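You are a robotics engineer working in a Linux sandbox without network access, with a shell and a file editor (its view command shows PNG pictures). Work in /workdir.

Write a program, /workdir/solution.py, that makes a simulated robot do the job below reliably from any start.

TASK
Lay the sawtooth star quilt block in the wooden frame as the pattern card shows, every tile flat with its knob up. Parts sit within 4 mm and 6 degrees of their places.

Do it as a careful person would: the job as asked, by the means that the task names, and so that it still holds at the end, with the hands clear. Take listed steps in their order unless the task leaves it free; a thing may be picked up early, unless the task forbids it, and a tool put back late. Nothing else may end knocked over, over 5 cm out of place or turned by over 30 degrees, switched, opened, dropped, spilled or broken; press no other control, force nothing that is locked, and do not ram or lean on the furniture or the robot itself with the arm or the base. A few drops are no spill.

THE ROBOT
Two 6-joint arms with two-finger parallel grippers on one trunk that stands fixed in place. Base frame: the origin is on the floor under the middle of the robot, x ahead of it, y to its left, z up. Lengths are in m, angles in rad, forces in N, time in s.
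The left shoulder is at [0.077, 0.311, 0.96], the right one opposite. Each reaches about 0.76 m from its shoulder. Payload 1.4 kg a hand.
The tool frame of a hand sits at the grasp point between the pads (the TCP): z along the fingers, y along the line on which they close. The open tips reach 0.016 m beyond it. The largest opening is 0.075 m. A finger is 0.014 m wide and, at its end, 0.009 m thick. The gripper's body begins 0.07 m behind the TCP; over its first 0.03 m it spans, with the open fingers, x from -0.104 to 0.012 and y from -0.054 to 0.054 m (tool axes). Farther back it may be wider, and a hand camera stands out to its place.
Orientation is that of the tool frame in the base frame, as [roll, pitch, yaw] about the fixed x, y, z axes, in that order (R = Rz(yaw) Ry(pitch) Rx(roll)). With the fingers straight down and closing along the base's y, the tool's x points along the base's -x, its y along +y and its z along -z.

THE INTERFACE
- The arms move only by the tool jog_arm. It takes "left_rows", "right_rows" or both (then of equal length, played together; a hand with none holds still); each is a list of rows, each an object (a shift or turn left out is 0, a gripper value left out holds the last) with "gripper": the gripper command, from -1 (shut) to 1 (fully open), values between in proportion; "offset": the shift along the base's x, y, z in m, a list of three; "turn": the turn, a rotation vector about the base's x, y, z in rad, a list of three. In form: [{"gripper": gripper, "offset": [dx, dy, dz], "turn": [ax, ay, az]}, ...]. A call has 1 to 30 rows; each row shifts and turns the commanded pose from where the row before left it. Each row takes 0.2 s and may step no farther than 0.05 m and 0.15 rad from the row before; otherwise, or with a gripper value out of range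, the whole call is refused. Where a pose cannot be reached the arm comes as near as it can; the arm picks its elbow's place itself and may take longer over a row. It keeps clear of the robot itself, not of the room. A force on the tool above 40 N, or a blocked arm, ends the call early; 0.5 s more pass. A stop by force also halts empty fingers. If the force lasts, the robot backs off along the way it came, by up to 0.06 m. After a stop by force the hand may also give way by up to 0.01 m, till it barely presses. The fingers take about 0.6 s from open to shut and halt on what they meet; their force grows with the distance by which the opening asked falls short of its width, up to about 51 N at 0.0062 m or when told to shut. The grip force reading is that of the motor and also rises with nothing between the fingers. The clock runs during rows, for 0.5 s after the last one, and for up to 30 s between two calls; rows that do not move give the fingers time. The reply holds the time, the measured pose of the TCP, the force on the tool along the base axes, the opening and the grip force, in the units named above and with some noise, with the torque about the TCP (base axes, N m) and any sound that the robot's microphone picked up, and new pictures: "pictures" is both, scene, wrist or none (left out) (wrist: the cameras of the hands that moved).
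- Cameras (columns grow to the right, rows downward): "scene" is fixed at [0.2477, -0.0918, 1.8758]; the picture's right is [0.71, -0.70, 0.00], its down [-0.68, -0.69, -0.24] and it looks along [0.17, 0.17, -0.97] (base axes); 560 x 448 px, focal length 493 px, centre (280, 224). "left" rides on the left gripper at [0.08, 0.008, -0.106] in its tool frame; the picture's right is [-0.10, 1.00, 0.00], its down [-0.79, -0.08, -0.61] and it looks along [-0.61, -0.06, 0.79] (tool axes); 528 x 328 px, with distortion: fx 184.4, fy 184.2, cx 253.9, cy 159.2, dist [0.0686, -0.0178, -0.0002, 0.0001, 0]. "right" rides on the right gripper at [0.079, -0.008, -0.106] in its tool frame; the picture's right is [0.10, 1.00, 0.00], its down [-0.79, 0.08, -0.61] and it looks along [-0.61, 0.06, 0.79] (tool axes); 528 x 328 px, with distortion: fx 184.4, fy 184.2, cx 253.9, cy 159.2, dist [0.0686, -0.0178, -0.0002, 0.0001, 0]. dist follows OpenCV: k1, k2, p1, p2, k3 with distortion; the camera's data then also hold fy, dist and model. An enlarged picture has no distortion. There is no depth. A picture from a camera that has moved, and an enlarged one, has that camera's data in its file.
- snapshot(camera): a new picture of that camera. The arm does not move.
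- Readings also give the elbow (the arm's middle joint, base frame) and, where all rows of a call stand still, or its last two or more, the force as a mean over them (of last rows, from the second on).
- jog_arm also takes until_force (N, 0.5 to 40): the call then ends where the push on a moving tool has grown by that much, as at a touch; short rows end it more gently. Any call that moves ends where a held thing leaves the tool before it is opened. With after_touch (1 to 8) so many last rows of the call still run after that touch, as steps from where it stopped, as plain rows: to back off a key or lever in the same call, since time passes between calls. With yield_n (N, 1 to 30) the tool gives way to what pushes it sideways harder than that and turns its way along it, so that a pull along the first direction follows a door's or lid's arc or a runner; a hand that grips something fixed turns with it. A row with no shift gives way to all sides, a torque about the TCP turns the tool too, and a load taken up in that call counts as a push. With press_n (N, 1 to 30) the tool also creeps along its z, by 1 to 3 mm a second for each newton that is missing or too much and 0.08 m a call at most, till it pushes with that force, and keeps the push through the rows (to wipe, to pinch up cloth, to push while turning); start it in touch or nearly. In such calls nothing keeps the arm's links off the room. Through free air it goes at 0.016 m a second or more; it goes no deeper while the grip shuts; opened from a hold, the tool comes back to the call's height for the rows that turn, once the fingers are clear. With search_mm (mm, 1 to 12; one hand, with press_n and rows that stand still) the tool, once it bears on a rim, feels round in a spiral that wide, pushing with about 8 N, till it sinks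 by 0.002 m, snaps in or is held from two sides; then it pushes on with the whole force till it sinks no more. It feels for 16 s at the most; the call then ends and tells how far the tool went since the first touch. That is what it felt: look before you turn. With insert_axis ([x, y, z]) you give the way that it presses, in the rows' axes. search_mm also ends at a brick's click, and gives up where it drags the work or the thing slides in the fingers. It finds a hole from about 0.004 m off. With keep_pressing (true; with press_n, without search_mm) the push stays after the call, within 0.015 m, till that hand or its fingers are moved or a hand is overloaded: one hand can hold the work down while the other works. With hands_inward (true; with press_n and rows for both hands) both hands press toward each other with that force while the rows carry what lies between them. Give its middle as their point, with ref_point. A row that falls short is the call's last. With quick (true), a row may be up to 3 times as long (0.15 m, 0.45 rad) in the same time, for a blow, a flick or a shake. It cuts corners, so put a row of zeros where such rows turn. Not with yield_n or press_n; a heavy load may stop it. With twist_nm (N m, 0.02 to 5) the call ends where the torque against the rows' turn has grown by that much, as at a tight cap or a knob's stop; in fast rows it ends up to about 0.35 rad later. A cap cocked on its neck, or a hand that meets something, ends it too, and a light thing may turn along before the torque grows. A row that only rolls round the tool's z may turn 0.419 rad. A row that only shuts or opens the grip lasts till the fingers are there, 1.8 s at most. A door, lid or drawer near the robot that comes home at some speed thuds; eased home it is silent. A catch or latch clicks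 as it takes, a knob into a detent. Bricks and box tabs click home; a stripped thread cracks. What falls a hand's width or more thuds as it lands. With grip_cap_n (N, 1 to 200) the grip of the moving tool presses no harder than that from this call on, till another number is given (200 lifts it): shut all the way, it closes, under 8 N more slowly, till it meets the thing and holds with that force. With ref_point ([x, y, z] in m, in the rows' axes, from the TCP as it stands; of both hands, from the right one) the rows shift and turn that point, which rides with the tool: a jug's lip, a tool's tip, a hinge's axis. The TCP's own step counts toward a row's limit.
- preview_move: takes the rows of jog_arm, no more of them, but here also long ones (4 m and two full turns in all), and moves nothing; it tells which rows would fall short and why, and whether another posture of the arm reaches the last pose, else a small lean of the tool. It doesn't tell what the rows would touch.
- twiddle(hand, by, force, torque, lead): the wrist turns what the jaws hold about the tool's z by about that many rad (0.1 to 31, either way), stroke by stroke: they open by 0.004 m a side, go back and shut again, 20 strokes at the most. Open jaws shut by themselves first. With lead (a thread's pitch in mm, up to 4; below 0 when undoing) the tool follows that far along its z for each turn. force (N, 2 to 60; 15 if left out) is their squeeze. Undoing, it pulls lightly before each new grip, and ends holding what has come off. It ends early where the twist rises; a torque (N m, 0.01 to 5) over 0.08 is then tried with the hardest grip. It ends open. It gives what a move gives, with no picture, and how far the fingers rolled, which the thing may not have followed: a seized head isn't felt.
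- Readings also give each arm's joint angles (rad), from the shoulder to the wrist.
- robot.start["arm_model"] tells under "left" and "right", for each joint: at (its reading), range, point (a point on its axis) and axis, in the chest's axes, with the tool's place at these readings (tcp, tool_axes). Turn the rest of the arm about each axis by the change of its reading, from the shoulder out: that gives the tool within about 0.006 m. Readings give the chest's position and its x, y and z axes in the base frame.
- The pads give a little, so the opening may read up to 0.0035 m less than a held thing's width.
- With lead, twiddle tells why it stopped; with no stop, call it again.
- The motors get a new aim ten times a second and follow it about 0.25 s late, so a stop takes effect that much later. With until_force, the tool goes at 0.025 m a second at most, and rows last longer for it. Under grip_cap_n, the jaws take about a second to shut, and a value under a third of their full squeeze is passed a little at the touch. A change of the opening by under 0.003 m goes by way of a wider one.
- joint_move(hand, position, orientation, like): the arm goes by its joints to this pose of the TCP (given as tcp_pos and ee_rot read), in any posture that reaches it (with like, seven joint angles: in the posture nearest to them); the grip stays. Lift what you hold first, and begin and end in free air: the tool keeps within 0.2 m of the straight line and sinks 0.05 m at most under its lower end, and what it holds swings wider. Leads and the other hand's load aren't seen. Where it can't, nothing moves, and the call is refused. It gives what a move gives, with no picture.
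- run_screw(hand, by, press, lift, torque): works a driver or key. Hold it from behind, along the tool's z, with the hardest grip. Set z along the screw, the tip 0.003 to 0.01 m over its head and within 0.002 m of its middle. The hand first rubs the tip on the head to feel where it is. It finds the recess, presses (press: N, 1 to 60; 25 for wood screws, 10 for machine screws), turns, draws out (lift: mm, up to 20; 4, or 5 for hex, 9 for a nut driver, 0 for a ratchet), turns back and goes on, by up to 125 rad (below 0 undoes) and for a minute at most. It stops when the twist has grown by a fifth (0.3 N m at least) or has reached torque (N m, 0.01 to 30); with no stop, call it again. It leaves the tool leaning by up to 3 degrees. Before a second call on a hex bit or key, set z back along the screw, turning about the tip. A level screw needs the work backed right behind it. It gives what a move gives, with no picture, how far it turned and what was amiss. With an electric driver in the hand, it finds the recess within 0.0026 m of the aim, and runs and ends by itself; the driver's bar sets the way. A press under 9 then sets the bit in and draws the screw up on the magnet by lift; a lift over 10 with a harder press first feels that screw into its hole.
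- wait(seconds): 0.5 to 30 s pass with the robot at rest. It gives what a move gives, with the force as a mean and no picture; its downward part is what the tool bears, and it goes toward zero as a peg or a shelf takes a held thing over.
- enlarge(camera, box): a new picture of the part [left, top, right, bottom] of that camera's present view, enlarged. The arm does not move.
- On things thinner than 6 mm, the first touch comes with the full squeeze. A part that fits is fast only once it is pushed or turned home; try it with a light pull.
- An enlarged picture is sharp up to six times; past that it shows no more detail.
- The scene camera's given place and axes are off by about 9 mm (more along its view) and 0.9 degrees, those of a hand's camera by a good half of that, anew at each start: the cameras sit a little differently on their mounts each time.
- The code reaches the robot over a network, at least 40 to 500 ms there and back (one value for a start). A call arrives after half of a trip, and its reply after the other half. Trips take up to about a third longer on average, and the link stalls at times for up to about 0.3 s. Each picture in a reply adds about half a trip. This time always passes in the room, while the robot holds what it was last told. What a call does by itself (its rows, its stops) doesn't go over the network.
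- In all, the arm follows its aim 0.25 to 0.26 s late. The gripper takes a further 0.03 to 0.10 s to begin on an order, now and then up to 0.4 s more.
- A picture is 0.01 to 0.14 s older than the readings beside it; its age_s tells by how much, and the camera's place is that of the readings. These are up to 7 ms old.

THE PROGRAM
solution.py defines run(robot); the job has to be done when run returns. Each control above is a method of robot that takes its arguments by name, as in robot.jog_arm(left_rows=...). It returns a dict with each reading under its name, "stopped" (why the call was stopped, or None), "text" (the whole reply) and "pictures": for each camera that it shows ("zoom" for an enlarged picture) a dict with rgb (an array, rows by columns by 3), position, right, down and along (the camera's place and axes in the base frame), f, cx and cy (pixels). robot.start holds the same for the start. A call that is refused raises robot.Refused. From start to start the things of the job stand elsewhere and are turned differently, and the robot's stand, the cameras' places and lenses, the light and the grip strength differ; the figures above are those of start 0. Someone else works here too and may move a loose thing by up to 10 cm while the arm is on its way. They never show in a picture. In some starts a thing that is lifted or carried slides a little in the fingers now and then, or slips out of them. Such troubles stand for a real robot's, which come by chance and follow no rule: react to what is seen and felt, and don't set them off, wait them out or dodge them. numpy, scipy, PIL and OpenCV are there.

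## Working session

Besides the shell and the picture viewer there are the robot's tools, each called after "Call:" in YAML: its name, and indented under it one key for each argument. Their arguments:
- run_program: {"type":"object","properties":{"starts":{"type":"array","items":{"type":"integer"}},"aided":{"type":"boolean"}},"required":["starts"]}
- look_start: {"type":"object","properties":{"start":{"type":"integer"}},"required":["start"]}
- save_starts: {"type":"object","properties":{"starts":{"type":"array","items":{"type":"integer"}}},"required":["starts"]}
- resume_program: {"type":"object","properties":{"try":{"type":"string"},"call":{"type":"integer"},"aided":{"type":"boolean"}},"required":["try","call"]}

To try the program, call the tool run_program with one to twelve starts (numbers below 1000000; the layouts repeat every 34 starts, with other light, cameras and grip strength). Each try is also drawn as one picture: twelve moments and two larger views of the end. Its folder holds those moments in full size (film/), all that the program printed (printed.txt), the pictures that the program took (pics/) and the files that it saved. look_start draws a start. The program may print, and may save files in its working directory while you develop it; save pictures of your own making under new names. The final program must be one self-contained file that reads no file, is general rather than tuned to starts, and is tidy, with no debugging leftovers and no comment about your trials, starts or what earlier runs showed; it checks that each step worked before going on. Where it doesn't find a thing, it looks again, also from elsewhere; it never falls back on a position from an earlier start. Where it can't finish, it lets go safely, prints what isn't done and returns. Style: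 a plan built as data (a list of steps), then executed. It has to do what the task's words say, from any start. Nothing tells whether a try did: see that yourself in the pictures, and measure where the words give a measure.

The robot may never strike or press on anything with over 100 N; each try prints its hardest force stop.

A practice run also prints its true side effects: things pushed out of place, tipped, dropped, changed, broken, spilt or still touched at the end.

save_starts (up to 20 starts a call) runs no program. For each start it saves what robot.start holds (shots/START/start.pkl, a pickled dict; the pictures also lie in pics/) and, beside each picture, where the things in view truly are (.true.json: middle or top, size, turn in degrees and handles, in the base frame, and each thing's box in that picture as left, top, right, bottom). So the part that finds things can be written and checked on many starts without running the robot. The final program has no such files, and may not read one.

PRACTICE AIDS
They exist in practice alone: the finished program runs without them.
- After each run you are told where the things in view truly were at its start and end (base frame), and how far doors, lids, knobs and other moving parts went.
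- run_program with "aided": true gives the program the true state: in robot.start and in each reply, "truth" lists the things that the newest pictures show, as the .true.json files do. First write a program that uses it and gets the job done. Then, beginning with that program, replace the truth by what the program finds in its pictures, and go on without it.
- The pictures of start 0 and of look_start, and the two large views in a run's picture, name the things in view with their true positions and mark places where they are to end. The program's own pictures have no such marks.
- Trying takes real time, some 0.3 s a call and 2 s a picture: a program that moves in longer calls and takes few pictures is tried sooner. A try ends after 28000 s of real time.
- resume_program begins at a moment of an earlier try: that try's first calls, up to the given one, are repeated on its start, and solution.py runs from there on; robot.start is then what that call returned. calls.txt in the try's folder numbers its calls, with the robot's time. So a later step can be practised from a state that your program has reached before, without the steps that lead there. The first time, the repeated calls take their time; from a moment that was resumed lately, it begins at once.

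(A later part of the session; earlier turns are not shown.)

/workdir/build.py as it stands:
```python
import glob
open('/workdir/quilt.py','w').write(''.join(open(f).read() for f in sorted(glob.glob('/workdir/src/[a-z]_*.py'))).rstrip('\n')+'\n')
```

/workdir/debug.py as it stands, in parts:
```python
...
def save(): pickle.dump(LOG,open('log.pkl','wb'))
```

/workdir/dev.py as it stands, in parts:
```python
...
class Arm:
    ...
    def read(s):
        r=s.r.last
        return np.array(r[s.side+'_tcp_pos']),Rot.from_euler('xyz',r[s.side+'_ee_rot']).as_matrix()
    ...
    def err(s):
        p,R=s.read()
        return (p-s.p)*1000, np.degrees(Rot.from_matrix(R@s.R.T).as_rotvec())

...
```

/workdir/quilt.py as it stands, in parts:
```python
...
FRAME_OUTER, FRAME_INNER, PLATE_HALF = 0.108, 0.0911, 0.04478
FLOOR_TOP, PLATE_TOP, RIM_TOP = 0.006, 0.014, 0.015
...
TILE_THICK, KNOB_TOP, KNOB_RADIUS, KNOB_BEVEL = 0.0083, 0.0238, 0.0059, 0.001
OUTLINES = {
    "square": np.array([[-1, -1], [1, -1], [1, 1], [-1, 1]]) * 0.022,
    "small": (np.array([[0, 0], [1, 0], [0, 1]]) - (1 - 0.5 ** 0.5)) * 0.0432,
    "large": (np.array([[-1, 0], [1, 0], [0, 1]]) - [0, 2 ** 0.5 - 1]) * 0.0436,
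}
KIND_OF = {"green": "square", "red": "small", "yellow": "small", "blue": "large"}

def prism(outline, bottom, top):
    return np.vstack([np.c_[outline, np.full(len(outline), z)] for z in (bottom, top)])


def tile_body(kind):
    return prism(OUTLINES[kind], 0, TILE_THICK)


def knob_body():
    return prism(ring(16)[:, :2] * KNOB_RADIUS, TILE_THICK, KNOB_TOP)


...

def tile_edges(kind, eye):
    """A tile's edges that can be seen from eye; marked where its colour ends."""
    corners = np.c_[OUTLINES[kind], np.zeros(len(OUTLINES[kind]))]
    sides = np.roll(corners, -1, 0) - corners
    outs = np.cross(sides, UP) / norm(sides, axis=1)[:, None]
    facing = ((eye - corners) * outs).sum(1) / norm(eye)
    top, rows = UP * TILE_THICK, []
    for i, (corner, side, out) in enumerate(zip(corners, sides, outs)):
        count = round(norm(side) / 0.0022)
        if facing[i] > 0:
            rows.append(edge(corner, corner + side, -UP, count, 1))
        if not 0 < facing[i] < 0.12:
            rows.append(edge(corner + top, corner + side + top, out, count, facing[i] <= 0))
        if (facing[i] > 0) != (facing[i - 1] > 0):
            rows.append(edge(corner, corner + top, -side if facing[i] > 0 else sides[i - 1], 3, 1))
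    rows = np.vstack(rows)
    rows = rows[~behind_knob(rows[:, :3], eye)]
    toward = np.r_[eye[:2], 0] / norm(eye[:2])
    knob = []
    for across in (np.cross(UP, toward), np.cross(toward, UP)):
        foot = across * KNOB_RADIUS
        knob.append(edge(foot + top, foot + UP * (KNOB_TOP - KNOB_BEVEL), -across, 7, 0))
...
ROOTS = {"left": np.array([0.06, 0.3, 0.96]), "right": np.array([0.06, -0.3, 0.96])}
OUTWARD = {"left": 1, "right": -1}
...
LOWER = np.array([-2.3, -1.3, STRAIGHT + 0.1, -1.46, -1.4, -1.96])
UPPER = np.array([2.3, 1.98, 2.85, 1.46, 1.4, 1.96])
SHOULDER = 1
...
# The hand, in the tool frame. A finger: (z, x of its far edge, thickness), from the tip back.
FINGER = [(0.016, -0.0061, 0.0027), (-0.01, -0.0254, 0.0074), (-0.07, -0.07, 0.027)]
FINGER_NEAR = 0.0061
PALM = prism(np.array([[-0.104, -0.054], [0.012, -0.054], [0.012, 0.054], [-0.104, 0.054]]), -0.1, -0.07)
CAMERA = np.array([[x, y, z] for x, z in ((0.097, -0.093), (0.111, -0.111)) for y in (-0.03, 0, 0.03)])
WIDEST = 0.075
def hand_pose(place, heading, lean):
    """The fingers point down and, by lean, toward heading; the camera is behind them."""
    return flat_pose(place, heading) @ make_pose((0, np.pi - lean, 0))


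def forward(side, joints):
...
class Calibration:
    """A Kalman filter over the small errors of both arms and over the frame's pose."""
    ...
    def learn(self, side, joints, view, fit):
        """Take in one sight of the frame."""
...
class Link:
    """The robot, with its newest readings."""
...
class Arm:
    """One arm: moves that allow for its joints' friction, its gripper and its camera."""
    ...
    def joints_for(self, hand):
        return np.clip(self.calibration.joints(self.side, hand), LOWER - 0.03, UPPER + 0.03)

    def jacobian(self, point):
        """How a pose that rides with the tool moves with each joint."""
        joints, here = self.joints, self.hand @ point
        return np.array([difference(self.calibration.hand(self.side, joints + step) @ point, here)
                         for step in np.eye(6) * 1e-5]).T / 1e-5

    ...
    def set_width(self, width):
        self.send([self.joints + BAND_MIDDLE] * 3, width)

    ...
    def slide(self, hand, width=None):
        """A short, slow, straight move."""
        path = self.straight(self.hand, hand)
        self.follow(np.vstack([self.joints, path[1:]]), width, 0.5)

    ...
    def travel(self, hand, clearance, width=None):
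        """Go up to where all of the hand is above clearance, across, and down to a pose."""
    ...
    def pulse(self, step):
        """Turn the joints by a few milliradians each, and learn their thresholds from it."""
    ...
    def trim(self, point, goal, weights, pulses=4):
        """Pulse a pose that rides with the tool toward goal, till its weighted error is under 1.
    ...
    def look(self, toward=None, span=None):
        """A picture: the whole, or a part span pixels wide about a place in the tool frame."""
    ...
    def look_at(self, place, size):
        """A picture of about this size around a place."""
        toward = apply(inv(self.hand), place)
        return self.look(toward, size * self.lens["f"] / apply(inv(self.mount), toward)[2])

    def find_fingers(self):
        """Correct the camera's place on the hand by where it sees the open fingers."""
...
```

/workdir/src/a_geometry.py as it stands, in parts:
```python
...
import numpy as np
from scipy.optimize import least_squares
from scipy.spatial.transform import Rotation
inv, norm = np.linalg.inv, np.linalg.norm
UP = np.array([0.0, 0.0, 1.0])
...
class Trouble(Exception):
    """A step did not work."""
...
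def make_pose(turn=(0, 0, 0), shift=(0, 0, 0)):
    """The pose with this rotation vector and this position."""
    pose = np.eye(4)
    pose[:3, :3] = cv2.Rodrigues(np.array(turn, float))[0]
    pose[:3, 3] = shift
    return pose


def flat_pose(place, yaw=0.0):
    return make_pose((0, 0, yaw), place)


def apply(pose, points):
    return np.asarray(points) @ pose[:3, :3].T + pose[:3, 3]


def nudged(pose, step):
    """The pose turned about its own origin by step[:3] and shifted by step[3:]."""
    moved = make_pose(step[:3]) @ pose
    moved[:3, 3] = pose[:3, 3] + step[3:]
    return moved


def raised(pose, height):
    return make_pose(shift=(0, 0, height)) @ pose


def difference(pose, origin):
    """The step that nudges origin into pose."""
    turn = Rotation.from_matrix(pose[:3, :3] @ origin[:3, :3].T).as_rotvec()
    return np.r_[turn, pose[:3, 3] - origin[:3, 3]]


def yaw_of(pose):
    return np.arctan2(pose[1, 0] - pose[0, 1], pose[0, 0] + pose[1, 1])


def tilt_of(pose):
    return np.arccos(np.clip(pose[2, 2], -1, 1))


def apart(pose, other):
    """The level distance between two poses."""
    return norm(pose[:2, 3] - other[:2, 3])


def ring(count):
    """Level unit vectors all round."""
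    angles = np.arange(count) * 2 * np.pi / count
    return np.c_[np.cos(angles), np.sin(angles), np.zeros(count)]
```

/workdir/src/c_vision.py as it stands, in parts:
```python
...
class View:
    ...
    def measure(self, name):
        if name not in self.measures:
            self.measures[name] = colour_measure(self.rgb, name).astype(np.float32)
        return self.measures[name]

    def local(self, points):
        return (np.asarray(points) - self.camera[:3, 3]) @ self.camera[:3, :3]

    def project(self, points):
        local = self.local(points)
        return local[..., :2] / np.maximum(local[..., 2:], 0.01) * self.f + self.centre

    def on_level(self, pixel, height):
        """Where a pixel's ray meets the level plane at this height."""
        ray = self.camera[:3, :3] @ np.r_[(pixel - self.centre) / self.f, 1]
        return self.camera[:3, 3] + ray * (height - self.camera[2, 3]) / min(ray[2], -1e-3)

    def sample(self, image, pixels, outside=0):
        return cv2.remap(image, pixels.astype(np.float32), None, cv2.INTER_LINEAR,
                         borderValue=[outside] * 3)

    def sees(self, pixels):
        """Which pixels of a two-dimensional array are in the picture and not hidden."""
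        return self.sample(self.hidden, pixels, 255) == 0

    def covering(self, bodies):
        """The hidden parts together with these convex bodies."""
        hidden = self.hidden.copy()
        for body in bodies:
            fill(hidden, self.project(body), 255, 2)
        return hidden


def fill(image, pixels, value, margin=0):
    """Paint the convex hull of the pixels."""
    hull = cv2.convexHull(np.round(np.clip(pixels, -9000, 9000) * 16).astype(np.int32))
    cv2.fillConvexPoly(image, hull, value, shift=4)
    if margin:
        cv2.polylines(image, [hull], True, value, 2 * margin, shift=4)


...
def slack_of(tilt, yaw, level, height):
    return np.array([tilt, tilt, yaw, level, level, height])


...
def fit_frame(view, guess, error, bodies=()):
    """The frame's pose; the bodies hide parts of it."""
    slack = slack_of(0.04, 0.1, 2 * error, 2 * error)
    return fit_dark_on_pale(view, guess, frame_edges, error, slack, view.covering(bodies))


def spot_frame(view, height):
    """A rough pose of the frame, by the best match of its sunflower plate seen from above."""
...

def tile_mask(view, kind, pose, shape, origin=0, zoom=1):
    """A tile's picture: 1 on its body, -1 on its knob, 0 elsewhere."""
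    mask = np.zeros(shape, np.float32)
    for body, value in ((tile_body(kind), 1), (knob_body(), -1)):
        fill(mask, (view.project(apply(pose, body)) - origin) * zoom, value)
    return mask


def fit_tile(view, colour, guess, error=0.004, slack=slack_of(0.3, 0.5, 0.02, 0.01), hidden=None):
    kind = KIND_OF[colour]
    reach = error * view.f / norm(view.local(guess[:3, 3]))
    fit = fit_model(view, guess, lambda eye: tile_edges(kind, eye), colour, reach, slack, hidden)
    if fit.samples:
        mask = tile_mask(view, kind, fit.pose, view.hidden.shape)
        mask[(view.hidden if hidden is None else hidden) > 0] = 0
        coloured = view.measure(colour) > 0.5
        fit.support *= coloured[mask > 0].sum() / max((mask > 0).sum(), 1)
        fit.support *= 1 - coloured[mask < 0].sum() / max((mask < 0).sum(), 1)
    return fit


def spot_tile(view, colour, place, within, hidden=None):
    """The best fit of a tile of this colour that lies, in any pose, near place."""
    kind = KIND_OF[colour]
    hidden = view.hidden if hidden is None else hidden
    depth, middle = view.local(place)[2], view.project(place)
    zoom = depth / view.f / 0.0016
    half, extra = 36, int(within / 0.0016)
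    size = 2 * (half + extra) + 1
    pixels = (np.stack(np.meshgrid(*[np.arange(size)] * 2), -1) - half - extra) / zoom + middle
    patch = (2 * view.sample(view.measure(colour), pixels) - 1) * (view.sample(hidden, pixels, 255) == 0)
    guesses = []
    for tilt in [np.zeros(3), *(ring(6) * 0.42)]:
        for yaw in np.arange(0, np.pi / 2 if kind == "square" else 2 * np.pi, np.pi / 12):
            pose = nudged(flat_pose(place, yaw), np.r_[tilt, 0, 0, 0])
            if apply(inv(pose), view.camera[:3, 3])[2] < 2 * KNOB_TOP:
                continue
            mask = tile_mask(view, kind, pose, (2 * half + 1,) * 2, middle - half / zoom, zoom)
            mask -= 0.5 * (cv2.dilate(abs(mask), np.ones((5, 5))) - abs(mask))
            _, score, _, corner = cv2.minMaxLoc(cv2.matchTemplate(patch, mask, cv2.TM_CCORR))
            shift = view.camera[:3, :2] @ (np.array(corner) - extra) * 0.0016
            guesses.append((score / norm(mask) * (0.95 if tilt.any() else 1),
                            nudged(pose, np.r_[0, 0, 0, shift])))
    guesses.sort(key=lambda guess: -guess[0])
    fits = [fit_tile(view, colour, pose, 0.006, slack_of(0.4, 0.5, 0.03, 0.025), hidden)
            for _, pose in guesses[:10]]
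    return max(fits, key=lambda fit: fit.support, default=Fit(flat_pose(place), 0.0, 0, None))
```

View /workdir/v/a.png

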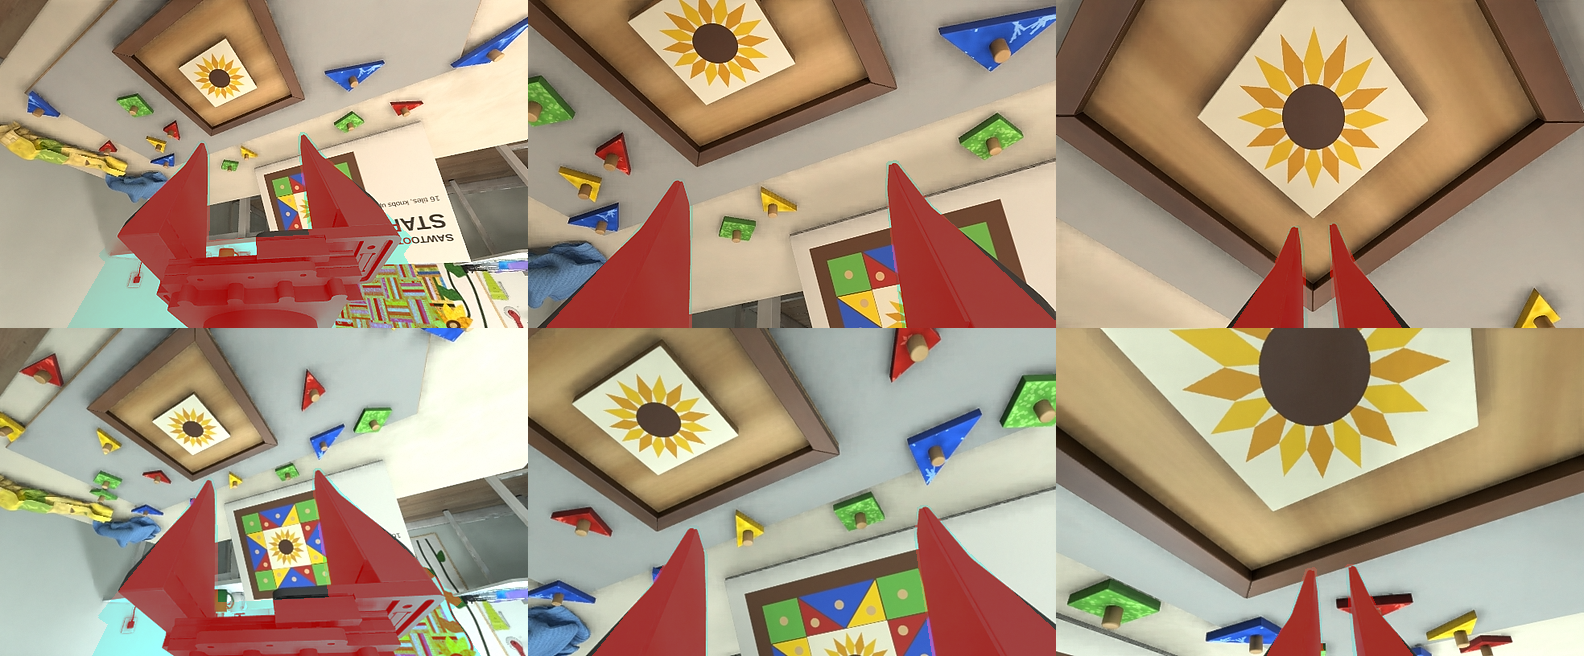

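```bash
cd /workdir && python3 - <<'E'
s=open('src/d_arm.py').read()
s=s.replace("(-0.07, -0.07, 0.027)]","(-0.07, -0.07, 0.031)]")
open('src/d_arm.py','w').write(s)
s=open('src/b_things.py').read()
s=s.replace('''def tile_edges(kind, eye):
    """A tile's edges that can be seen from eye; marked where its colour ends."""''','''def tile_edges(kind, eye, sunk=False):
    """A tile's edges that can be seen from eye; marked where its colour ends.

    Of a tile that is sunk in the frame only the top and the knob count."""''')
s=s.replace('''        if facing[i] > 0:
            rows''','''        if facing[i] > 0 and not sunk:
            rows''').replace("if not 0 < facing[i] < 0.12:","if sunk or not 0 < facing[i] < 0.12:").replace("if (facing[i] > 0) != (facing[i - 1] > 0):","if (facing[i] > 0) != (facing[i - 1] > 0) and not sunk:")
s=s.replace('''def prism(''','''CARD_BLOCK = 0.16       # the width of the block's picture on the card
CHANNEL = (PLATE_HALF + FRAME_INNER) / 2


@dataclass(eq=False)
class Tile:
    """A loose tile."""
    colour: str
    pose: np.ndarray

    @property
    def kind(self):
        return KIND_OF[self.colour]


@dataclass(eq=False)
class Slot:
    """A place in the block. All poses are in the frame's axes."""
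    kind: str
    pose: np.ndarray
    snug: np.ndarray            # the shift from there that leaves the next tiles most room
    colour: str = None
    laid: np.ndarray = None     # the pose of the tile that lies there

    def turns(self):
        """The poses in which a tile fits."""
        count = 4 if self.kind == "square" else 1
        return [self.pose @ flat_pose((0, 0, 0), quarter * np.pi / 2) for quarter in range(count)]


def block_slots():
    """The sixteen slots, in the order of laying: corners, star points, large triangles."""
    inset = -OUTLINES["small"][0, 0] + 0.0012
    point = np.array([PLATE_HALF + inset, CHANNEL - OUTLINES["square"][2, 0] - inset + 0.0004])
    large = FRAME_INNER + OUTLINES["large"][0, 1] - 0.0015
    far_side = [("square", (CHANNEL, CHANNEL), 0, (0.001, 0.001)),
                ("small", point, -90, (-0.001, 0.0015)),
                ("small", point * [1, -1], 0, (-0.001, -0.0015)),
                ("large", (large, 0), 90, (0, 0))]
    sides = [flat_pose((0, 0, 0), quarter * np.pi / 2) for quarter in range(4)]
    return [Slot(kind, side @ flat_pose((*place, FLOOR_TOP), np.radians(yaw)), apply(side, (*snug, 0)))
            for kind, place, yaw, snug in far_side for side in sides]


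def square_outline(half, middle=(0, 0, 0)):
    return np.sign(OUTLINES["square"]) * half + np.asarray(middle)[:2]


def outline_at(kind, pose):
    return apply(pose, tile_body(kind)[:len(OUTLINES[kind])])[:, :2]


def gap(outline, other):
    """How far two convex outlines are apart; below zero, how far they overlap."""
    widest = -np.inf
    for first, second in ((outline, other), (other, outline)):
        sides = np.roll(first, -1, 0) - first
        outs = sides[:, ::-1] * [1, -1] / norm(sides, axis=1)[:, None]
        widest = max(widest, ((second[None] - first[:, None]) * outs[:, None]).sum(2).min(1).max())
    return widest


def prism(''')
open('src/b_things.py','w').write(s)
s=open('src/c_vision.py').read()
s=s.replace('''def fit_tile(view, colour, guess, error=0.004, slack=slack_of(0.3, 0.5, 0.02, 0.01), hidden=None):
    kind = KIND_OF[colour]
''','''def fit_tile(view, colour, guess, error, slack, hidden=None, sunk=False):
    """A tile's pose. Its support also counts the colour on its top and the lack of it on its knob."""
    kind = KIND_OF[colour]
''').replace("lambda eye: tile_edges(kind, eye), colour","lambda eye: tile_edges(kind, eye, sunk), colour")
s=s.replace("mask = tile_mask(view, kind, fit.pose, view.hidden.shape)","mask = tile_mask(view, tile_body(kind)[-len(OUTLINES[kind]):], fit.pose, view.hidden.shape)")
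s=s.replace("def tile_mask(view, kind, pose,","def tile_mask(view, body, pose,").replace("for body, value in ((tile_body(kind), 1), (knob_body(), -1)):\n        fill(mask, (view.project(apply(pose, body))","for part, value in ((body, 1), (knob_body(), -1)):\n        fill(mask, (view.project(apply(pose, part))").replace("mask = tile_mask(view, kind, pose, (2","mask = tile_mask(view, tile_body(kind), pose, (2")
s=s.rstrip('\n')+'''


def colour_patches(view, colour, height, hidden):
    """Where patches of a colour and of about a tile's size lie, taken to be at this height."""
    mask = ((view.measure(colour) > 0.5) & (hidden == 0)).astype(np.uint8)
    mask = cv2.morphologyEx(mask, cv2.MORPH_OPEN, np.ones((2, 2), np.uint8))
    _, _, stats, middles = cv2.connectedComponentsWithStats(mask)
    places = []
    for pixels, middle in zip(stats[1:, cv2.CC_STAT_AREA], middles[1:]):
        place = view.on_level(middle, height)
        if 0.00016 < pixels * (view.local(place)[2] / view.f) ** 2 < 0.008:
            places.append(place)
    return places


def many_coloured(view):
    """The outlines of the patches in which at least three of the tiles' colours meet."""
    masks = np.array([view.measure(colour) > 0.5 for colour in KIND_OF])
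    joined = cv2.morphologyEx(masks.any(0).astype(np.uint8), cv2.MORPH_CLOSE, np.ones((5, 5), np.uint8))
    outlines = []
    for contour in cv2.findContours(joined, cv2.RETR_EXTERNAL, cv2.CHAIN_APPROX_NONE)[0]:
        inside = cv2.drawContours(np.zeros_like(joined), [contour], 0, 1, -1) > 0
        if inside.sum() > 250 and (masks[:, inside].mean(1) > 0.05).sum() >= 3:
            outlines.append(cv2.convexHull(contour)[:, 0].astype(np.float32))
    return sorted(outlines, key=cv2.contourArea, reverse=True)


def read_block(view, outline, slots):
    """The card's pose (x up, z out of its face) and the colour it shows in each slot, or None."""
    corners = cv2.approxPolyDP(outline, 0.03 * cv2.arcLength(outline, True), True)[:, 0]
    if len(corners) != 4:
        return None
    corners = corners[::-1] if cv2.contourArea(corners, True) > 0 else corners
    block = np.c_[square_outline(CARD_BLOCK / 2), np.zeros(4)]
    lens = np.array([[view.f, 0, view.centre[0]], [0, view.f, view.centre[1]], [0, 0, 1]])
    _, turn, shift = cv2.solvePnP(block, corners.astype(float), lens, None, flags=cv2.SOLVEPNP_SQPNP)
    card = view.camera @ make_pose(turn, shift[:, 0])
    card = max((card @ flat_pose((0, 0, 0), quarter * np.pi / 2) for quarter in range(4)), key=lambda pose: pose[2, 0])
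    colours = []
    for slot in slots:
        spots = (slot.pose[:3, 3] + ring(12) * 0.0095) * [1, 1, 0] * CARD_BLOCK / (2 * FRAME_INNER)
        pixels = view.project(apply(card, spots))[None]
        shares = {colour: view.sample(view.measure(colour), pixels).mean()
                  for colour in KIND_OF if KIND_OF[colour] == slot.kind}
        colours.append(max(shares, key=shares.get))
        if shares[colours[-1]] < 0.5:
            return None
    return (card, colours) if all(colours.count(colour) == 4 for colour in KIND_OF) else None


'''
open('src/c_vision.py','w').write(s)
E
cat > src/e_routes.py <<'E'
# ---------------------------------------------------------------- choosing grasps and routes

HEADINGS = np.arange(24) * np.pi / 12
LEANS = np.radians([-20, -10, 0, 6, 12, 18, 24, 30, 35, 40, 44, 47])
OPENING = 0.03          # of the fingers about a knob
RELAY_COST = 2.5        # of setting a tile down on its way, to take it anew


def grasp_pose(heading, lean):
    """The hand's pose in a tile's axes: the pads on the knob, the tips just over the tile."""
    pad, tips = 0.009, 0.0025
    height = TILE_THICK + tips + (FINGER[0][0] - pad) * np.cos(lean) + FINGER_NEAR * abs(np.sin(lean))
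    return hand_pose((0, 0, height), heading, lean) @ make_pose(shift=(0, 0, -pad))


GRASPS = np.array([[grasp_pose(heading, lean) for lean in LEANS] for heading in HEADINGS])
BULK = np.vstack([CAMERA, PALM[:4], (PALM[:4] + np.roll(PALM[:4], 1, 0)) / 2])
TIPS = np.array([(x, sign * (OPENING / 2 + thick / 2), z) for z, far, thick in FINGER[:2]
                 for x in (far, FINGER_NEAR) for sign in (1, -1)])


@dataclass
class Room:
    """What a hand has to keep clear of."""
    frame: np.ndarray
    card: np.ndarray
    tiles: list = field(default_factory=list)       # poses

    def clearance(self, points):
        """How far the points stay off the board, the frame, the tiles and the card."""
        x, y, z = np.moveaxis(apply(inv(self.frame), points), -1, 0)
        clear = np.minimum(z, np.maximum(np.maximum(abs(x), abs(y)) - FRAME_OUTER, z - RIM_TOP))
        for pose in self.tiles:
            off = points - pose[:3, 3]
            clear = np.minimum(clear, np.maximum(norm(off[..., :2], axis=-1) - 0.025, off[..., 2] - KNOB_TOP))
        if self.card is not None:
            x, y, z = np.moveaxis(apply(inv(self.card), points), -1, 0)
            clear = np.minimum(clear, np.maximum(np.maximum(abs(y) - 2 * CARD_BLOCK, x - CARD_BLOCK), z - 0.005))
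        return clear

    def cost(self, arm, hands):
        """How awkward each of these poses is for an arm; infinite if it cannot take it."""
        joints = arm.calibration.joints(arm.side, hands)
        margins = np.minimum(joints - LOWER, UPPER - joints)
        cost = 6 * (np.maximum([0.3, 0.2, 0.55, 0.3, 0.3, 0.3] - margins, 0) ** 2).sum(-1)
        cost += 0.6 * joints[..., 4] ** 2 + 0.06 * joints[..., 5] ** 2 + 3 * (1 + hands[..., 2, 2])
        cost[margins.min(-1) < 0] = np.inf
        open_ = np.isfinite(cost)
        axes, places = np.swapaxes(hands[open_][:, :3, :3], 1, 2), hands[open_][:, None, :3, 3]
        clear = self.clearance(BULK @ axes + places).min(-1)
        crowding = np.where(clear > 0.002, 2 * np.maximum(1 - clear / 0.03, 0) ** 2, np.inf)
        for pose in self.tiles:
            off = TIPS @ axes + places - apply(pose, UP * KNOB_TOP)
            crowding += 2 * ((norm(off[..., :2], axis=-1) < KNOB_RADIUS + 0.006) & (off[..., 2] < 0.003)).any(-1)
        cost[open_] += crowding
        return cost


class Routes:
    """The least cost of getting a tile into a slot, directly or by way of free spots."""

    def __init__(self, arms, room, slot, spots, spot_costs):
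        self.room, self.spots = room, spots
        self.goals = [room.frame @ pose for pose in slot.turns()]
        self.holding = {arm: room.cost(arm, np.array(self.goals)[:, None, None] @ GRASPS).min(0) for arm in arms}
        turned = (np.arange(len(HEADINGS))[:, None] + np.arange(len(HEADINGS))) % len(HEADINGS)
        at_spots = {arm: costs[:, turned] for arm, costs in spot_costs.items()}  # spot, yaw, heading, lean
        for _ in range(2):
            self.lying = np.min([(at_spots[arm] + self.holding[arm]).min((2, 3)) for arm in arms], 0)
            self.lying += RELAY_COST + np.array([extra for _, extra in spots])[:, None]
            for arm in arms:
                onward = (at_spots[arm] + self.lying[:, :, None, None]).min((0, 1))
                self.holding[arm] = np.minimum(self.holding[arm], onward)

    def best_grasp(self, arm, pose, room, staying=0.0):
        """The cost and the grasp with which an arm best takes a tile; staying favours its posture."""
        hands = pose @ GRASPS
        costs = room.cost(arm, hands) + self.holding[arm]
        costs += staying * norm(hands[..., :3, :3] - arm.hand[:3, :3], axis=(-1, -2))
        best = np.unravel_index(costs.argmin(), costs.shape)
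        return costs[best], GRASPS[best]

    def destination(self, arm):
        """Where the arm best puts the tile that it holds, and whether that is the slot."""
        poses = self.goals + [flat_pose(place, yaw) for place, _ in self.spots for yaw in HEADINGS]
        costs = self.room.cost(arm, np.array(poses) @ inv(arm.grip))
        costs[len(self.goals):] += np.minimum(self.lying.ravel(), 100)
        if not np.isfinite(costs.min()):
            raise Trouble("there is nowhere to put the tile")
        return poses[costs.argmin()], costs.argmin() < len(self.goals)


E
cat > src/f_job.py <<'E'
# ---------------------------------------------------------------- the job

CARRY_HEIGHT = 0.052        # over the board
PICK_HOVER = 0.03
# Places to look at: in the base frame for the frame; from the frame for the card and the tiles.
FRAME_LOOKOUTS = [(0.42, -0.03), (0.45, -0.2), (0.45, 0.15), (0.55, 0.0), (0.3, 0.0)]
CARD_LOOKOUTS = [(0.3, 0), (0.3, 0.15), (0.3, -0.15), (0.2, 0), (0.4, 0), (0.25, 0.35), (0.25, -0.35)]
TILE_LOOKOUTS = [(-0.08, 0.3), (0.17, 0.32), (0.2, 0.0), (-0.12, 0.0), (-0.08, -0.3), (0.17, -0.32)]
MORE_LOOKOUTS = [(x, y) for y in (-0.5, -0.18, 0.18, 0.5) for x in (-0.15, 0.05, 0.27)]


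class Job:
    def __init__(self, robot):
        self.link, self.calibration = Link(robot), Calibration()
        self.arms = [Arm(self.link, side, self.calibration) for side in ROOTS]
        self.slots = block_slots()
        self.tiles = []         # the loose tiles that are known
        self.ground = []        # places where tiles have lain, so the table is there
        self.card = None
        self.working = None     # the arm that is out over the table
        import debug; debug.CLOCK[0] = lambda: self.link.readings["time_s"]  #D

    # ------------------------------------------------------------ getting about

    @property
    def frame(self):
        return self.calibration.frame()

    def laid(self):
        return [slot for slot in self.slots if slot.laid is not None]

    def room(self, without=None):
        poses = [tile.pose for tile in self.tiles if tile is not without]
        return Room(self.frame, self.card, poses + [self.frame @ slot.laid for slot in self.laid()])

    def go(self, arm, hand, width=None):
        """Travel to a pose, once the other arm is out of the way."""
        if self.working is not arm:
            self.park()
        self.working = arm
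        arm.travel(hand, self.frame[2, 3] + CARRY_HEIGHT, width)

    def park(self):
        arm, self.working = self.working, None
        if arm:
            rest = forward(arm.side, [0.7 * OUTWARD[arm.side], 0.1, 1.75, 1.29, 0, 0])
            arm.travel(rest, self.frame[2, 3] + 2 * CARRY_HEIGHT)

    def look_over(self, place, standoff, arms=None, swing=0.0):
        """Point the camera of the better placed arm at a place, turned by swing from straight on."""
        back = make_pose(shift=(0, 0, -standoff))
        hands = np.array([hand_pose(place, heading, lean) @ back for heading in HEADINGS
                          for lean in np.radians([0, 10, 20, 30, 40, 50])])
        options = []
        for arm in arms or self.arms:
            rolls = self.calibration.joints(arm.side, hands)[:, 5]
            costs = self.room().cost(arm, hands) + (rolls - swing) ** 2 + 0.3 * (arm is not self.working)
            options.append((costs.min(), arm, hands[costs.argmin()]))
        cost, arm, hand = min(options, key=lambda option: option[0])
        if not np.isfinite(cost):
            return self.look_over(place, standoff + 0.06, arms, swing) if standoff < 0.5 else None
        self.go(arm, hand, None if arm.tile else WIDEST)
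        return arm

    # ------------------------------------------------------------ finding things

    def knobs(self, frame, but=None):
        return [apply(frame @ slot.laid, knob_body()) for slot in self.laid() if slot is not but]

    def sight_frame(self, arm, view, error, search=False):
        """The frame's pose as this picture shows it, or None; the calibration learns from it."""
        held = [apply(view.hand @ arm.grip, tile_body(arm.tile.kind))] if arm.tile else []
        guess = spot_frame(view, self.frame[2, 3]) if search else self.frame
        fit = fit_frame(view, guess, error, held + self.knobs(guess))
        spread = np.sqrt(np.diag(inv(fit.information)))
        dbg("frame", fit.support, fit.samples, 1000 * difference(fit.pose, self.frame), "sd", 1000 * spread)  #D
        if fit.support < 0.6 or fit.samples < 100 or tilt_of(fit.pose) > 0.15 or spread[3:].max() > 0.004:
            return None
        quarters = round((yaw_of(self.frame) - yaw_of(fit.pose)) / (np.pi / 2))
        fit.pose = fit.pose @ flat_pose((0, 0, 0), quarters * np.pi / 2)
        self.calibration.learn(arm.side, arm.joints, view, fit)
        return fit.pose

    def find_frame(self, arms=None):
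        """Look for the frame where it was last seen, then all over the table."""
        for place in [self.frame[:2, 3], *FRAME_LOOKOUTS]:
            arm = self.look_over((*place, self.frame[2, 3]), 0.22, arms)
            if arm and self.sight_frame(arm, arm.look(), 0.02, search=True) is not None:
                return
        raise Trouble("the frame was not found")

    def calibrate(self, arm):
        """Learn where an arm's camera sits and how its readings err."""
        for place in FRAME_LOOKOUTS:
            if self.look_over((*place, self.frame[2, 3]), 0.22, [arm]) and arm.find_fingers():
                break
        else:
            raise Trouble(f"the {arm.side} camera does not make out its fingers")
        if self.sight_frame(arm, arm.look(), 0.02, search=True) is None:
            self.find_frame([arm])
        for standoff, swing in ((0.12, 1.2), (0.12, -1.2), (0.1, 0)):
            self.look_over(self.frame[:3, 3], standoff, [arm], swing)
            view = arm.look_at(self.frame[:3, 3], 0.4)
            if self.sight_frame(arm, view, 0.02) is None:
                self.sight_frame(arm, arm.look(), 0.02, search=True)

    def read_card(self):
        for offset in CARD_LOOKOUTS:
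            arm = self.look_over(self.frame[:3, 3] + (*offset, 0.08), 0.36)
            if not arm:
                continue
            wide = arm.look()
            for outline in many_coloured(wide)[:3]:
                ray = np.r_[(outline.mean(0) - wide.centre) / wide.f, 1]
                view = arm.look(apply(arm.mount, ray), 2.6 * np.ptp(outline, axis=0).max())
                for block in filter(None, (read_block(view, shape, self.slots) for shape in many_coloured(view))):
                    self.card, colours = block
                    for slot, colour in zip(self.slots, colours):
                        slot.colour = colour
                    dbg("card", self.card[:3, 3], self.card[:3, 2], view.camera[:3, 3], [c[0] for c in colours])  #D
                    return
        raise Trouble("the pattern card could not be read")

    def missing(self, colour):
        """How many tiles of a colour are neither laid nor known to lie about."""
        wanted = sum(slot.colour == colour and slot.laid is None for slot in self.slots)
        return wanted - sum(tile.colour == colour for tile in self.tiles)

    def unknown_patches(self, view, colour):
        """Places with a patch of a colour that no known thing accounts for."""
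        known = [tile.pose for tile in self.tiles if tile.colour == colour]
        known += [self.frame @ slot.laid for slot in self.laid() if slot.colour == colour]
        outline = OUTLINES[KIND_OF[colour]]
        bodies = [apply(pose, prism(outline * 1.35, -0.003, TILE_THICK + 0.003)) for pose in known]
        if colour == "yellow":
            bodies.append(apply(self.frame, prism(ring(12)[:, :2] * (PLATE_HALF + 0.003), PLATE_TOP, RIM_TOP)))
        places = colour_patches(view, colour, self.frame[2, 3] + 0.005, view.covering(bodies))
        return [place for place in places if place[0] > 0.1 and apply(inv(self.card), place)[2] > -0.02
                and min(norm((place - root)[:2]) for root in ROOTS.values()) < 0.8]

    def note_tile(self, view, colour, place):
        """Add the tile that a picture shows near place to the known ones."""
        fit = spot_tile(view, colour, place - UP * 0.005, 0.03)
        height = fit.pose[2, 3] - self.frame[2, 3]
        dbg("spot", colour, fit.support, fit.samples, fit.pose[:3, 3] * 1000, np.degrees(tilt_of(fit.pose)), np.degrees(yaw_of(fit.pose)))  #D
        if fit.support < 0.5 or fit.samples < 45 or not -0.035 < height < 0.05 or tilt_of(fit.pose) > 0.9:
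            return
        if any(slot.colour == colour and apart(self.frame @ slot.laid, fit.pose) < 0.012 for slot in self.laid()):
            return
        self.tiles = [tile for tile in self.tiles if tile.colour != colour or apart(tile.pose, fit.pose) > 0.02]
        self.tiles.append(Tile(colour, fit.pose))
        self.ground.append(fit.pose[:2, 3])

    def scan(self, arm):
        """Look closely at whatever the arm's camera shows that may be an unknown tile."""
        wide, tried = arm.look(), []
        while True:
            places = [(colour, place) for colour in KIND_OF if self.missing(colour) > 0
                      for place in self.unknown_patches(wide, colour)
                      if norm(wide.local(place)) < 0.55 and all(norm(place - other) > 0.015 for other in tried)]
            if not places:
                return
            place = min((place for _, place in places), key=lambda place: norm(wide.local(place)))
            view = arm.look_at(place, 0.26)
            tried.append(place)
            for colour, other in places:
                if other is place or view.sees(view.project(other + ring(6) * 0.035)[None]).all():
                    tried.append(other)
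                    self.note_tile(view, colour, other)

    def survey(self, lookouts=TILE_LOOKOUTS):
        """Look over the table till all tiles are known."""
        for offset in lookouts:
            if all(self.missing(colour) <= 0 for colour in KIND_OF):
                return
            arm = self.look_over(self.frame[:3, 3] + (*offset, 0), 0.22)
            if arm:
                self.scan(arm)
        dbg("missing", [self.missing(colour) for colour in KIND_OF])  #D

    def search_near(self, place):
        """Find a tile again that is no longer where it was."""
        offset = place[:2] - self.frame[:2, 3]
        self.survey([offset, *TILE_LOOKOUTS])

    # ------------------------------------------------------------ routes

    def free_spots(self, kind, room):
        """Places to set a tile down, each with a cost that is least close beside the frame."""
        radius = norm(OUTLINES[kind], axis=1).max()
        ground = cv2.convexHull(np.float32([*self.ground, *square_outline(FRAME_OUTER, room.frame[:3, 3])]))
        spots = []
        for x in np.arange(-0.2, 0.21, 0.04):
            for y in np.arange(-0.4, 0.41, 0.04):
                place = room.frame[:3, 3] + (x, y, 0)
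                off_frame = abs(apply(inv(room.frame), place)).max() - FRAME_OUTER
                off_tiles = min((norm((pose[:3, 3] - place)[:2]) for pose in room.tiles), default=1) - 0.045
                if min(off_frame, off_tiles) > radius + 0.008 and cv2.pointPolygonTest(ground, place[:2], False) > 0:
                    spots.append((place, 2.0 * (abs(x - 0.02) + radius > 0.155 or abs(y) + radius > 0.32)))
        return spots or [(apply(room.frame, UP * PLATE_TOP), 0.0)]

    def routes(self, slots):
        """The routes into these slots, which take the same kind of tile."""
        room = self.room()
        spots = self.free_spots(slots[0].kind, room)
        hands = np.array([flat_pose(place) for place, _ in spots])[:, None, None] @ GRASPS
        spot_costs = {arm: room.cost(arm, hands) for arm in self.arms}
        return [Routes(self.arms, room, slot, spots, spot_costs) for slot in slots]

    def choose(self, slot):
        """The arm, the tile and the routes for a slot, with the later slots of its colour in mind."""
        if not any(tile.colour == slot.colour for tile in self.tiles):
            self.survey(TILE_LOOKOUTS + MORE_LOOKOUTS)
        tiles = [tile for tile in self.tiles if tile.colour == slot.colour]
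        if not tiles:
            raise Trouble(f"no {slot.colour} tile was found")
        others = [other for other in self.slots if other.colour == slot.colour and other.laid is None and other is not slot]
        routes = self.routes([slot, *others][:len(tiles)])
        costs = np.array([[[route.best_grasp(arm, tile.pose, self.room(tile))[0] + 0.2 * (arm is not self.working)
                            for arm in self.arms] for tile in tiles] for route in routes])
        index = linear_sum_assignment(np.minimum(costs.min(2), 100) * np.r_[1.01, np.ones(len(routes) - 1)][:, None])[1][0]
        dbg("choose", slot.colour, slot.pose[:2, 3] * 1000, costs[0, index], tiles[index].pose[:3, 3] * 1000)  #D
        if not np.isfinite(costs[0, index].min()):
            raise Trouble(f"a {slot.colour} tile is out of reach")
        return self.arms[costs[0, index].argmin()], tiles[index], routes[0]

    # ------------------------------------------------------------ taking and setting down

    def sight_tile(self, arm, tile, error):
        """Measure a loose tile anew; one that is gone is searched for."""
        view = arm.look_at(apply(tile.pose, UP * TILE_THICK), 0.17)
        sunk = abs(apply(inv(self.frame), tile.pose[:3, 3])).max() < FRAME_INNER
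        fit = fit_tile(view, tile.colour, tile.pose, min(error, 0.008), slack_of(0.15, 0.2, 0.01, 0.01), sunk=sunk)
        if fit.support < 0.7:
            fit = max(fit, spot_tile(view, tile.colour, tile.pose[:3, 3], 0.03), key=lambda fit: fit.support)
        dbg("tile", tile.colour, fit.support, fit.samples, 1000 * difference(fit.pose, tile.pose))  #D
        if fit.support < 0.45 or fit.samples < 35:
            self.tiles.remove(tile)
            self.search_near(tile.pose[:3, 3])
            raise Trouble(f"a {tile.colour} tile is not where it was")
        turns = Slot(tile.kind, fit.pose, None).turns()
        tile.pose = min(turns, key=lambda pose: norm(pose - tile.pose))

    def sight_held(self, arm, view, sunk=False, hidden=None):
        """Measure how the tile sits in the fingers."""
        tile, guess = arm.tile, view.hand @ arm.grip
        fit = fit_tile(view, tile.colour, guess, 0.003, slack_of(0.05, 0.08, 0.003, 0.003), hidden, sunk)
        if fit.support < 0.65:
            fits = [fit, fit_tile(view, tile.colour, guess, 0.012, slack_of(0.3, 0.3, 0.01, 0.01), hidden, sunk),
                    spot_tile(view, tile.colour, guess[:3, 3], 0.012, hidden)]
            fit = max(fits, key=lambda fit: fit.support)
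        pose = min(Slot(tile.kind, fit.pose, None).turns(), key=lambda pose: norm(pose - guess))
        dbg("held", fit.support, fit.samples, 1000 * difference(inv(view.hand) @ pose, arm.grip), arm.width)  #D
        if fit.support < 0.35 or norm(apply(inv(view.hand) @ pose, UP * KNOB_TOP)) > 0.025:
            raise Trouble(f"the {tile.colour} tile is not in the fingers")
        arm.grip = inv(view.hand) @ pose

    @staticmethod
    def gripping(arm):
        return 0.006 < arm.width < 0.016

    def pick(self, arm, tile, routes):
        """Take a tile by its knob."""
        for attempt in range(3):
            cost, grasp = routes.best_grasp(arm, tile.pose, self.room(tile), min(attempt, 1.0))
            if not np.isfinite(cost):
                raise Trouble(f"the {arm.side} arm cannot take the {tile.colour} tile")
            hover = tile.pose @ raised(grasp, PICK_HOVER)
            off = difference(hover, arm.hand)
            if attempt and norm(off[:3]) < 0.3 and norm(off[3:5]) < 0.014:
                break
            self.go(arm, hover, OPENING)
            self.sight_tile(arm, tile, 0.015)
        dbg("grasp", arm.side, cost, np.degrees(np.pi - tilt_of(grasp)), arm.joints_for(tile.pose @ grasp))  #D
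        arm.slide(tile.pose @ raised(grasp, 0.004))
        pad = make_pose(shift=(0, 0, 0.009))
        for _ in range(3):
            self.sight_tile(arm, tile, 0.005)
            goal = tile.pose @ grasp @ pad
            axes = (tile.pose @ flat_pose((0, 0, 0), yaw_of(grasp @ hand_pose((0, 0, 0), 0, 0))))[:3, :3].T
            weights = block_diag(np.eye(3) / 0.08, axes / [[0.0018], [0.004], [0.0015]])
            error = norm(weights @ difference(goal, arm.hand @ pad))
            dbg("pick error", error, 1000 * axes @ difference(goal, arm.hand @ pad)[3:])  #D
            arm.trim(pad, goal, weights)
            if error < 5:
                break
        dbg("pick left", 1000 * axes @ difference(goal, arm.hand @ pad)[3:])  #D
        arm.set_width(0.0)
        if not self.gripping(arm):
            dbg("width", arm.width)  #D
            self.back_off(arm)
            raise Trouble(f"the fingers missed the knob of a {tile.colour} tile")
        self.tiles.remove(tile)
        arm.tile, arm.grip = tile, inv(arm.hand) @ tile.pose
        arm.grip[1, 3] = 0
        arm.slide(raised(arm.hand, PICK_HOVER))
        self.sight_held(arm, arm.look(apply(arm.grip, UP * TILE_THICK), 190))
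        dbg("grip", 1000 * difference(inv(arm.grip), grasp))  #D

    def back_off(self, arm):
        """Open the fingers and lift them off the knob."""
        arm.set_width(OPENING)
        arm.tile = arm.grip = None
        arm.slide(raised(arm.hand, PICK_HOVER + 0.005))

    def set_down(self, arm, pose):
        """Put the held tile on a free spot."""
        tile = arm.tile
        self.go(arm, raised(pose, 0.025) @ inv(arm.grip))
        self.sight_held(arm, arm.look(apply(arm.grip, UP * TILE_THICK), 190))
        arm.slide(raised(pose, 0.003) @ inv(arm.grip))
        arm.trim(arm.grip, raised(pose, 0.001), np.diag(1 / np.array([0.1, 0.1, 0.2, 0.01, 0.01, 0.002])), 2)
        tile.pose = flat_pose((*(arm.hand @ arm.grip)[:2, 3], pose[2, 3]), yaw_of(arm.hand @ arm.grip))
        self.tiles.append(tile)
        self.back_off(arm)
        self.sight_tile(arm, tile, 0.008)

    # ------------------------------------------------------------ laying a tile in the frame

    def gaps(self, kind, pose):
        """The gaps that a tile at this pose in the frame leaves to what is about it."""
        outline = outline_at(kind, pose)
        others = [outline_at(slot.kind, slot.laid) for slot in self.laid() if apart(slot.laid, pose) < 0.075]
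        to_rim = FRAME_INNER - (outline @ ring(4)[:, :2].T).max(0)
        return np.r_[to_rim, [gap(outline, other) for other in [square_outline(PLATE_HALF), *others]]]

    def roomiest(self, kind, pose):
        """The pose near this one that leaves the widest gaps."""
        def tightness(shift):
            gaps = self.gaps(kind, make_pose(shift=(*shift / 1000, 0)) @ pose)
            return np.log(np.exp(-gaps / 0.0004).sum()) + 0.3 * shift @ shift

        shift = minimize(tightness, np.zeros(2), method="Powell", options={"xtol": 0.02, "ftol": 0.001}).x
        return make_pose(shift=(*shift / 1000, 0)) @ pose

    def sight_over_frame(self, arm):
        """A picture from over the frame, and the frame's pose in it."""
        view = arm.look((0.008, 0, 0.026), 320)
        frame = self.sight_frame(arm, view, 0.007)
        if frame is None:
            view = arm.look()
            frame = self.sight_frame(arm, view, 0.025)
        if frame is None:
            self.find_frame([arm])
            raise Trouble("the frame is not where it was")
        return view, frame

    def sight_laid(self, view, frame, slot, guess, cover=(), flat=False):
        """The fit of the tile in a slot, in the frame's axes."""
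        slack = slack_of(0.005, 0.05, 0.003, 0.0003) if flat else slack_of(0.1, 0.1, 0.004, 0.004)
        hidden = view.covering([*cover, *self.knobs(frame, slot)])
        fit = fit_tile(view, slot.colour, frame @ guess, 0.002 if flat else 0.004, slack, hidden, sunk=True)
        fit.pose = inv(frame) @ fit.pose
        return fit

    def insert(self, arm, slot, goal):
        """Lower the held tile into its slot; goal is its pose there, in the frame's axes.

        The tile goes in by the shoulder alone, whose arc is true whatever the friction.
        Before that, the other joints put it where that arc leads through the opening."""
        depth = RIM_TOP - FLOOR_TOP
        self.go(arm, self.frame @ raised(goal, depth + 0.024) @ inv(arm.grip))
        entry, held = None, raised(goal, 0.03)
        for _ in range(16):
            view, frame = self.sight_over_frame(arm)
            self.sight_held(arm, view, held[2, 3] < RIM_TOP + 0.003, view.covering(self.knobs(frame)) if held[2, 3] < RIM_TOP + 0.01 else None)
            held = inv(frame) @ view.hand @ arm.grip
            if entry is None:
                cover = [apply(frame @ held, tile_body(slot.kind))]
                for other in self.laid():
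                    if apart(other.laid, goal) < 0.05:
                        fit = self.sight_laid(view, frame, other, other.laid, cover, flat=True)
                        dbg("neighbour", fit.support, fit.samples, 1000 * difference(fit.pose, other.laid))  #D
                        if fit.support > 0.6 and fit.samples > 40:
                            other.laid = fit.pose
                entry = raised(self.roomiest(slot.kind, goal), depth - 0.001)
                dbg("entry", 1000 * difference(entry, goal)[3:5], 1000 * self.gaps(slot.kind, entry).min())  #D
            heights = apply(held, tile_body(slot.kind)[:len(OUTLINES[slot.kind])])[:, 2]
            point = inv(arm.hand) @ view.hand @ arm.grip
            shift = arm.hand @ inv(view.hand) @ frame
            arc = block_diag(frame[:3, :3].T, frame[:3, :3].T) @ arm.jacobian(arm.grip)[:, SHOULDER]
            arc /= -arc[5]
            above = held[2, 3] - entry[2, 3]
            arriving = nudged(held, arc * max(above, 0))
            room = self.gaps(slot.kind, arriving).min()
            off = difference(entry, arriving)
            dbg("insert", "h", 1000 * (heights.min() - RIM_TOP), 1000 * (heights.max() - RIM_TOP), "off", 1000 * off, "room", 1000 * room)  #D
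            if heights.max() < PLATE_TOP - 0.0015 and norm(off[3:5]) < 0.005:
                break
            ready = shift @ nudged(entry, -arc * 0.004)
            if not np.isfinite(self.room().cost(arm, (ready @ inv(arm.grip))[None])[0]):
                raise Trouble("the tile has shifted in the fingers")
            if norm(off[3:5]) > 0.015 or norm(off[:3]) > 0.15:
                self.go(arm, raised(ready, 0.02) @ inv(arm.grip))
            elif above > 0.014 or norm(off[:3]) > 0.06:
                arm.slide(raised(ready, 0.003) @ inv(arm.grip))
                held = raised(entry, 0.007)
            elif above < 0.007 and np.ptp(heights) < 0.003 and room > 0.4 * self.gaps(slot.kind, entry).min() and norm(off[3:5]) < 0.0015:
                sink = (held[2, 3] - PLATE_TOP + 0.0045) / -arm.jacobian(arm.grip)[5, SHOULDER]
                arm.pulse(np.eye(6)[SHOULDER] * sink)
                held = goal
            else:
                lateral = np.eye(3) + np.outer(arc[3:], UP)
                lateral[2] = UP
                weights = block_diag(frame[:3, :3].T / [[0.025], [0.025], [0.012]], lateral @ frame[:3, :3].T / [[0.0004], [0.0004], [0.0022]])
                arm.trim(arm.grip, ready, weights)
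        else:
            raise Trouble(f"the {slot.colour} tile does not go in")
        snug = make_pose(shift=slot.snug + UP * (0.002 - depth + 0.001)) @ entry
        arm.trim(arm.grip, shift @ snug, np.diag(1 / np.array([0.05, 0.05, 0.03, 0.0008, 0.0008, 0.0015])), 2)
        dbg("release", 1000 * difference(inv(shift) @ arm.hand @ arm.grip, goal))  #D
        self.back_off(arm)
        view, frame = self.sight_over_frame(arm)
        self.judge(view, frame, slot, make_pose(shift=slot.snug / 2) @ goal)

    def judge(self, view, frame, slot, guess):
        """Check that a slot's tile lies flat in its place; if not, it counts as loose again."""
        fit = self.sight_laid(view, frame, slot, guess)
        off = min((difference(fit.pose, pose) for pose in slot.turns()), key=norm)
        dbg("judge", slot.colour, fit.support, fit.samples, 1000 * off)  #D
        if fit.support > 0.45 and norm(off[:2]) < 0.08 and abs(off[2]) < 0.08 and norm(off[3:5]) < 0.0035 and off[5] < 0.0025:
            slot.laid = self.sight_laid(view, frame, slot, flat_pose((*fit.pose[:2, 3], FLOOR_TOP), yaw_of(fit.pose)), flat=True).pose
            dbg("laid", 1000 * min((difference(slot.laid, pose) for pose in slot.turns()), key=norm)[2:5])  #D
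            return
        slot.laid = None
        self.tiles.append(Tile(slot.colour, frame @ (fit.pose if fit.support > 0.45 else guess)))
        raise Trouble(f"the {slot.colour} tile does not lie right")

    def recover(self, arm):
        """After a trouble: a tile that has left the fingers is searched for."""
        if arm.tile:
            place = (arm.hand @ arm.grip)[:3, 3]
            arm.slide(raised(arm.hand, max(self.frame[2, 3] + 0.04 - place[2], 0.002)))
            try:
                self.sight_held(arm, arm.look(apply(arm.grip, UP * TILE_THICK), 190))
            except Trouble:
                arm.tile = arm.grip = None
                self.search_near(place)

    def lay(self, slot):
        """Bring a tile into a slot, setting it down and taking it anew on the way if need be."""
        troubles = []
        for _ in range(10):
            try:
                if self.working and self.working.tile:
                    arm, routes = self.working, self.routes([slot])[0]
                else:
                    arm, tile, routes = self.choose(slot)
                    self.pick(arm, tile, routes)
                pose, direct = routes.destination(arm)
                dbg("destination", direct, pose[:3, 3] * 1000, arm.joints_for(pose @ inv(arm.grip)))  #D
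                if not direct:
                    self.set_down(arm, pose)
                    continue
                self.insert(arm, slot, inv(routes.room.frame) @ pose)
                return
            except Trouble as trouble:
                dbg("TROUBLE", trouble)  #D
                troubles.append(trouble)
                if len(troubles) > 5:
                    break
                if self.working:
                    self.recover(self.working)
        raise Trouble(f"a {slot.colour} tile was not laid: {troubles[-1] if troubles else 'no way to its slot'}")


def run(robot):
    job = Job(robot)
    plan = [*((job.calibrate, arm) for arm in job.arms), (job.read_card,), (job.survey,),
            *((job.lay, slot) for slot in job.slots[:LIMIT]), (job.park,)]
    try:
        for step, *arguments in plan:
            step(*arguments)
            save()  #D
    except Trouble as trouble:
        print(f"Not done: {trouble}.")
    finally:  #D
        save()  #D
E
sed -i 's/from scipy.optimize import least_squares/from scipy.linalg import block_diag\nfrom scipy.optimize import linear_sum_assignment, minimize/' src/a_geometry.py
echo "LIMIT = 2  #D" > src/g_dev.py; python3 build.py && cp quilt.py solution.py && python3 -c "
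from quilt import *
import time
S=block_slots()
class J(Job):
    def __init__(s): s.slots=S
j=J()
for s in S:
    print(s.kind,(s.pose[:2,3]*1000).round(1),(np.sort(j.gaps(s.kind,s.pose))[:4]*1000).round(1),(1000*difference(j.roomiest(s.kind,s.pose),s.pose)[3:5]).round(2)); s.laid=s.pose
"
```

```text
square [67.9 67.9] [  1.2   1.2   1.2 137. ] [-0.51  0.  ]
square [-67.9  67.9] [  1.2   1.2   1.2 137. ] [ 0.51 -0.  ]
square [-67.9 -67.9] [  1.2   1.2   1.2 137. ] [0.51 0.  ]
square [ 67.9 -67.9] [  1.2   1.2   1.2 137. ] [-0.51 -0.  ]
small [58.6 32.5] [ 0.8  1.2  1.9 46. ] [ 0.32 -0.96]
small [-32.5  58.6] [ 0.8  1.2  1.9 46. ] [0.96 0.32]
small [-58.6 -32.5] [ 0.8  1.2  1.9 46. ] [-0.31  0.96]
small [ 32.5 -58.6] [ 0.8  1.2  1.9 46. ] [-0.96 -0.32]
small [ 58.6 -32.5] [0.8 0.8 1.2 1.9] [0.34 1.05]
small [32.5 58.6] [0.8 0.8 1.2 1.9] [-1.05  0.34]
small [-58.6  32.5] [0.8 0.8 1.2 1.9] [-0.33 -1.05]
small [-32.5 -58.6] [0.8 0.8 1.2 1.9] [ 1.07 -0.34]
large [71.5  0. ] [1.2 1.4 1.4 1.5] [0.26 0.  ]
large [ 0.  71.5] [1.2 1.4 1.4 1.5] [-0.    0.26]
large [-71.5   0. ] [1.2 1.4 1.4 1.5] [-0.26  0.  ]
large [ -0.  -71.5] [1.2 1.4 1.4 1.5] [ 0.   -0.26]
```

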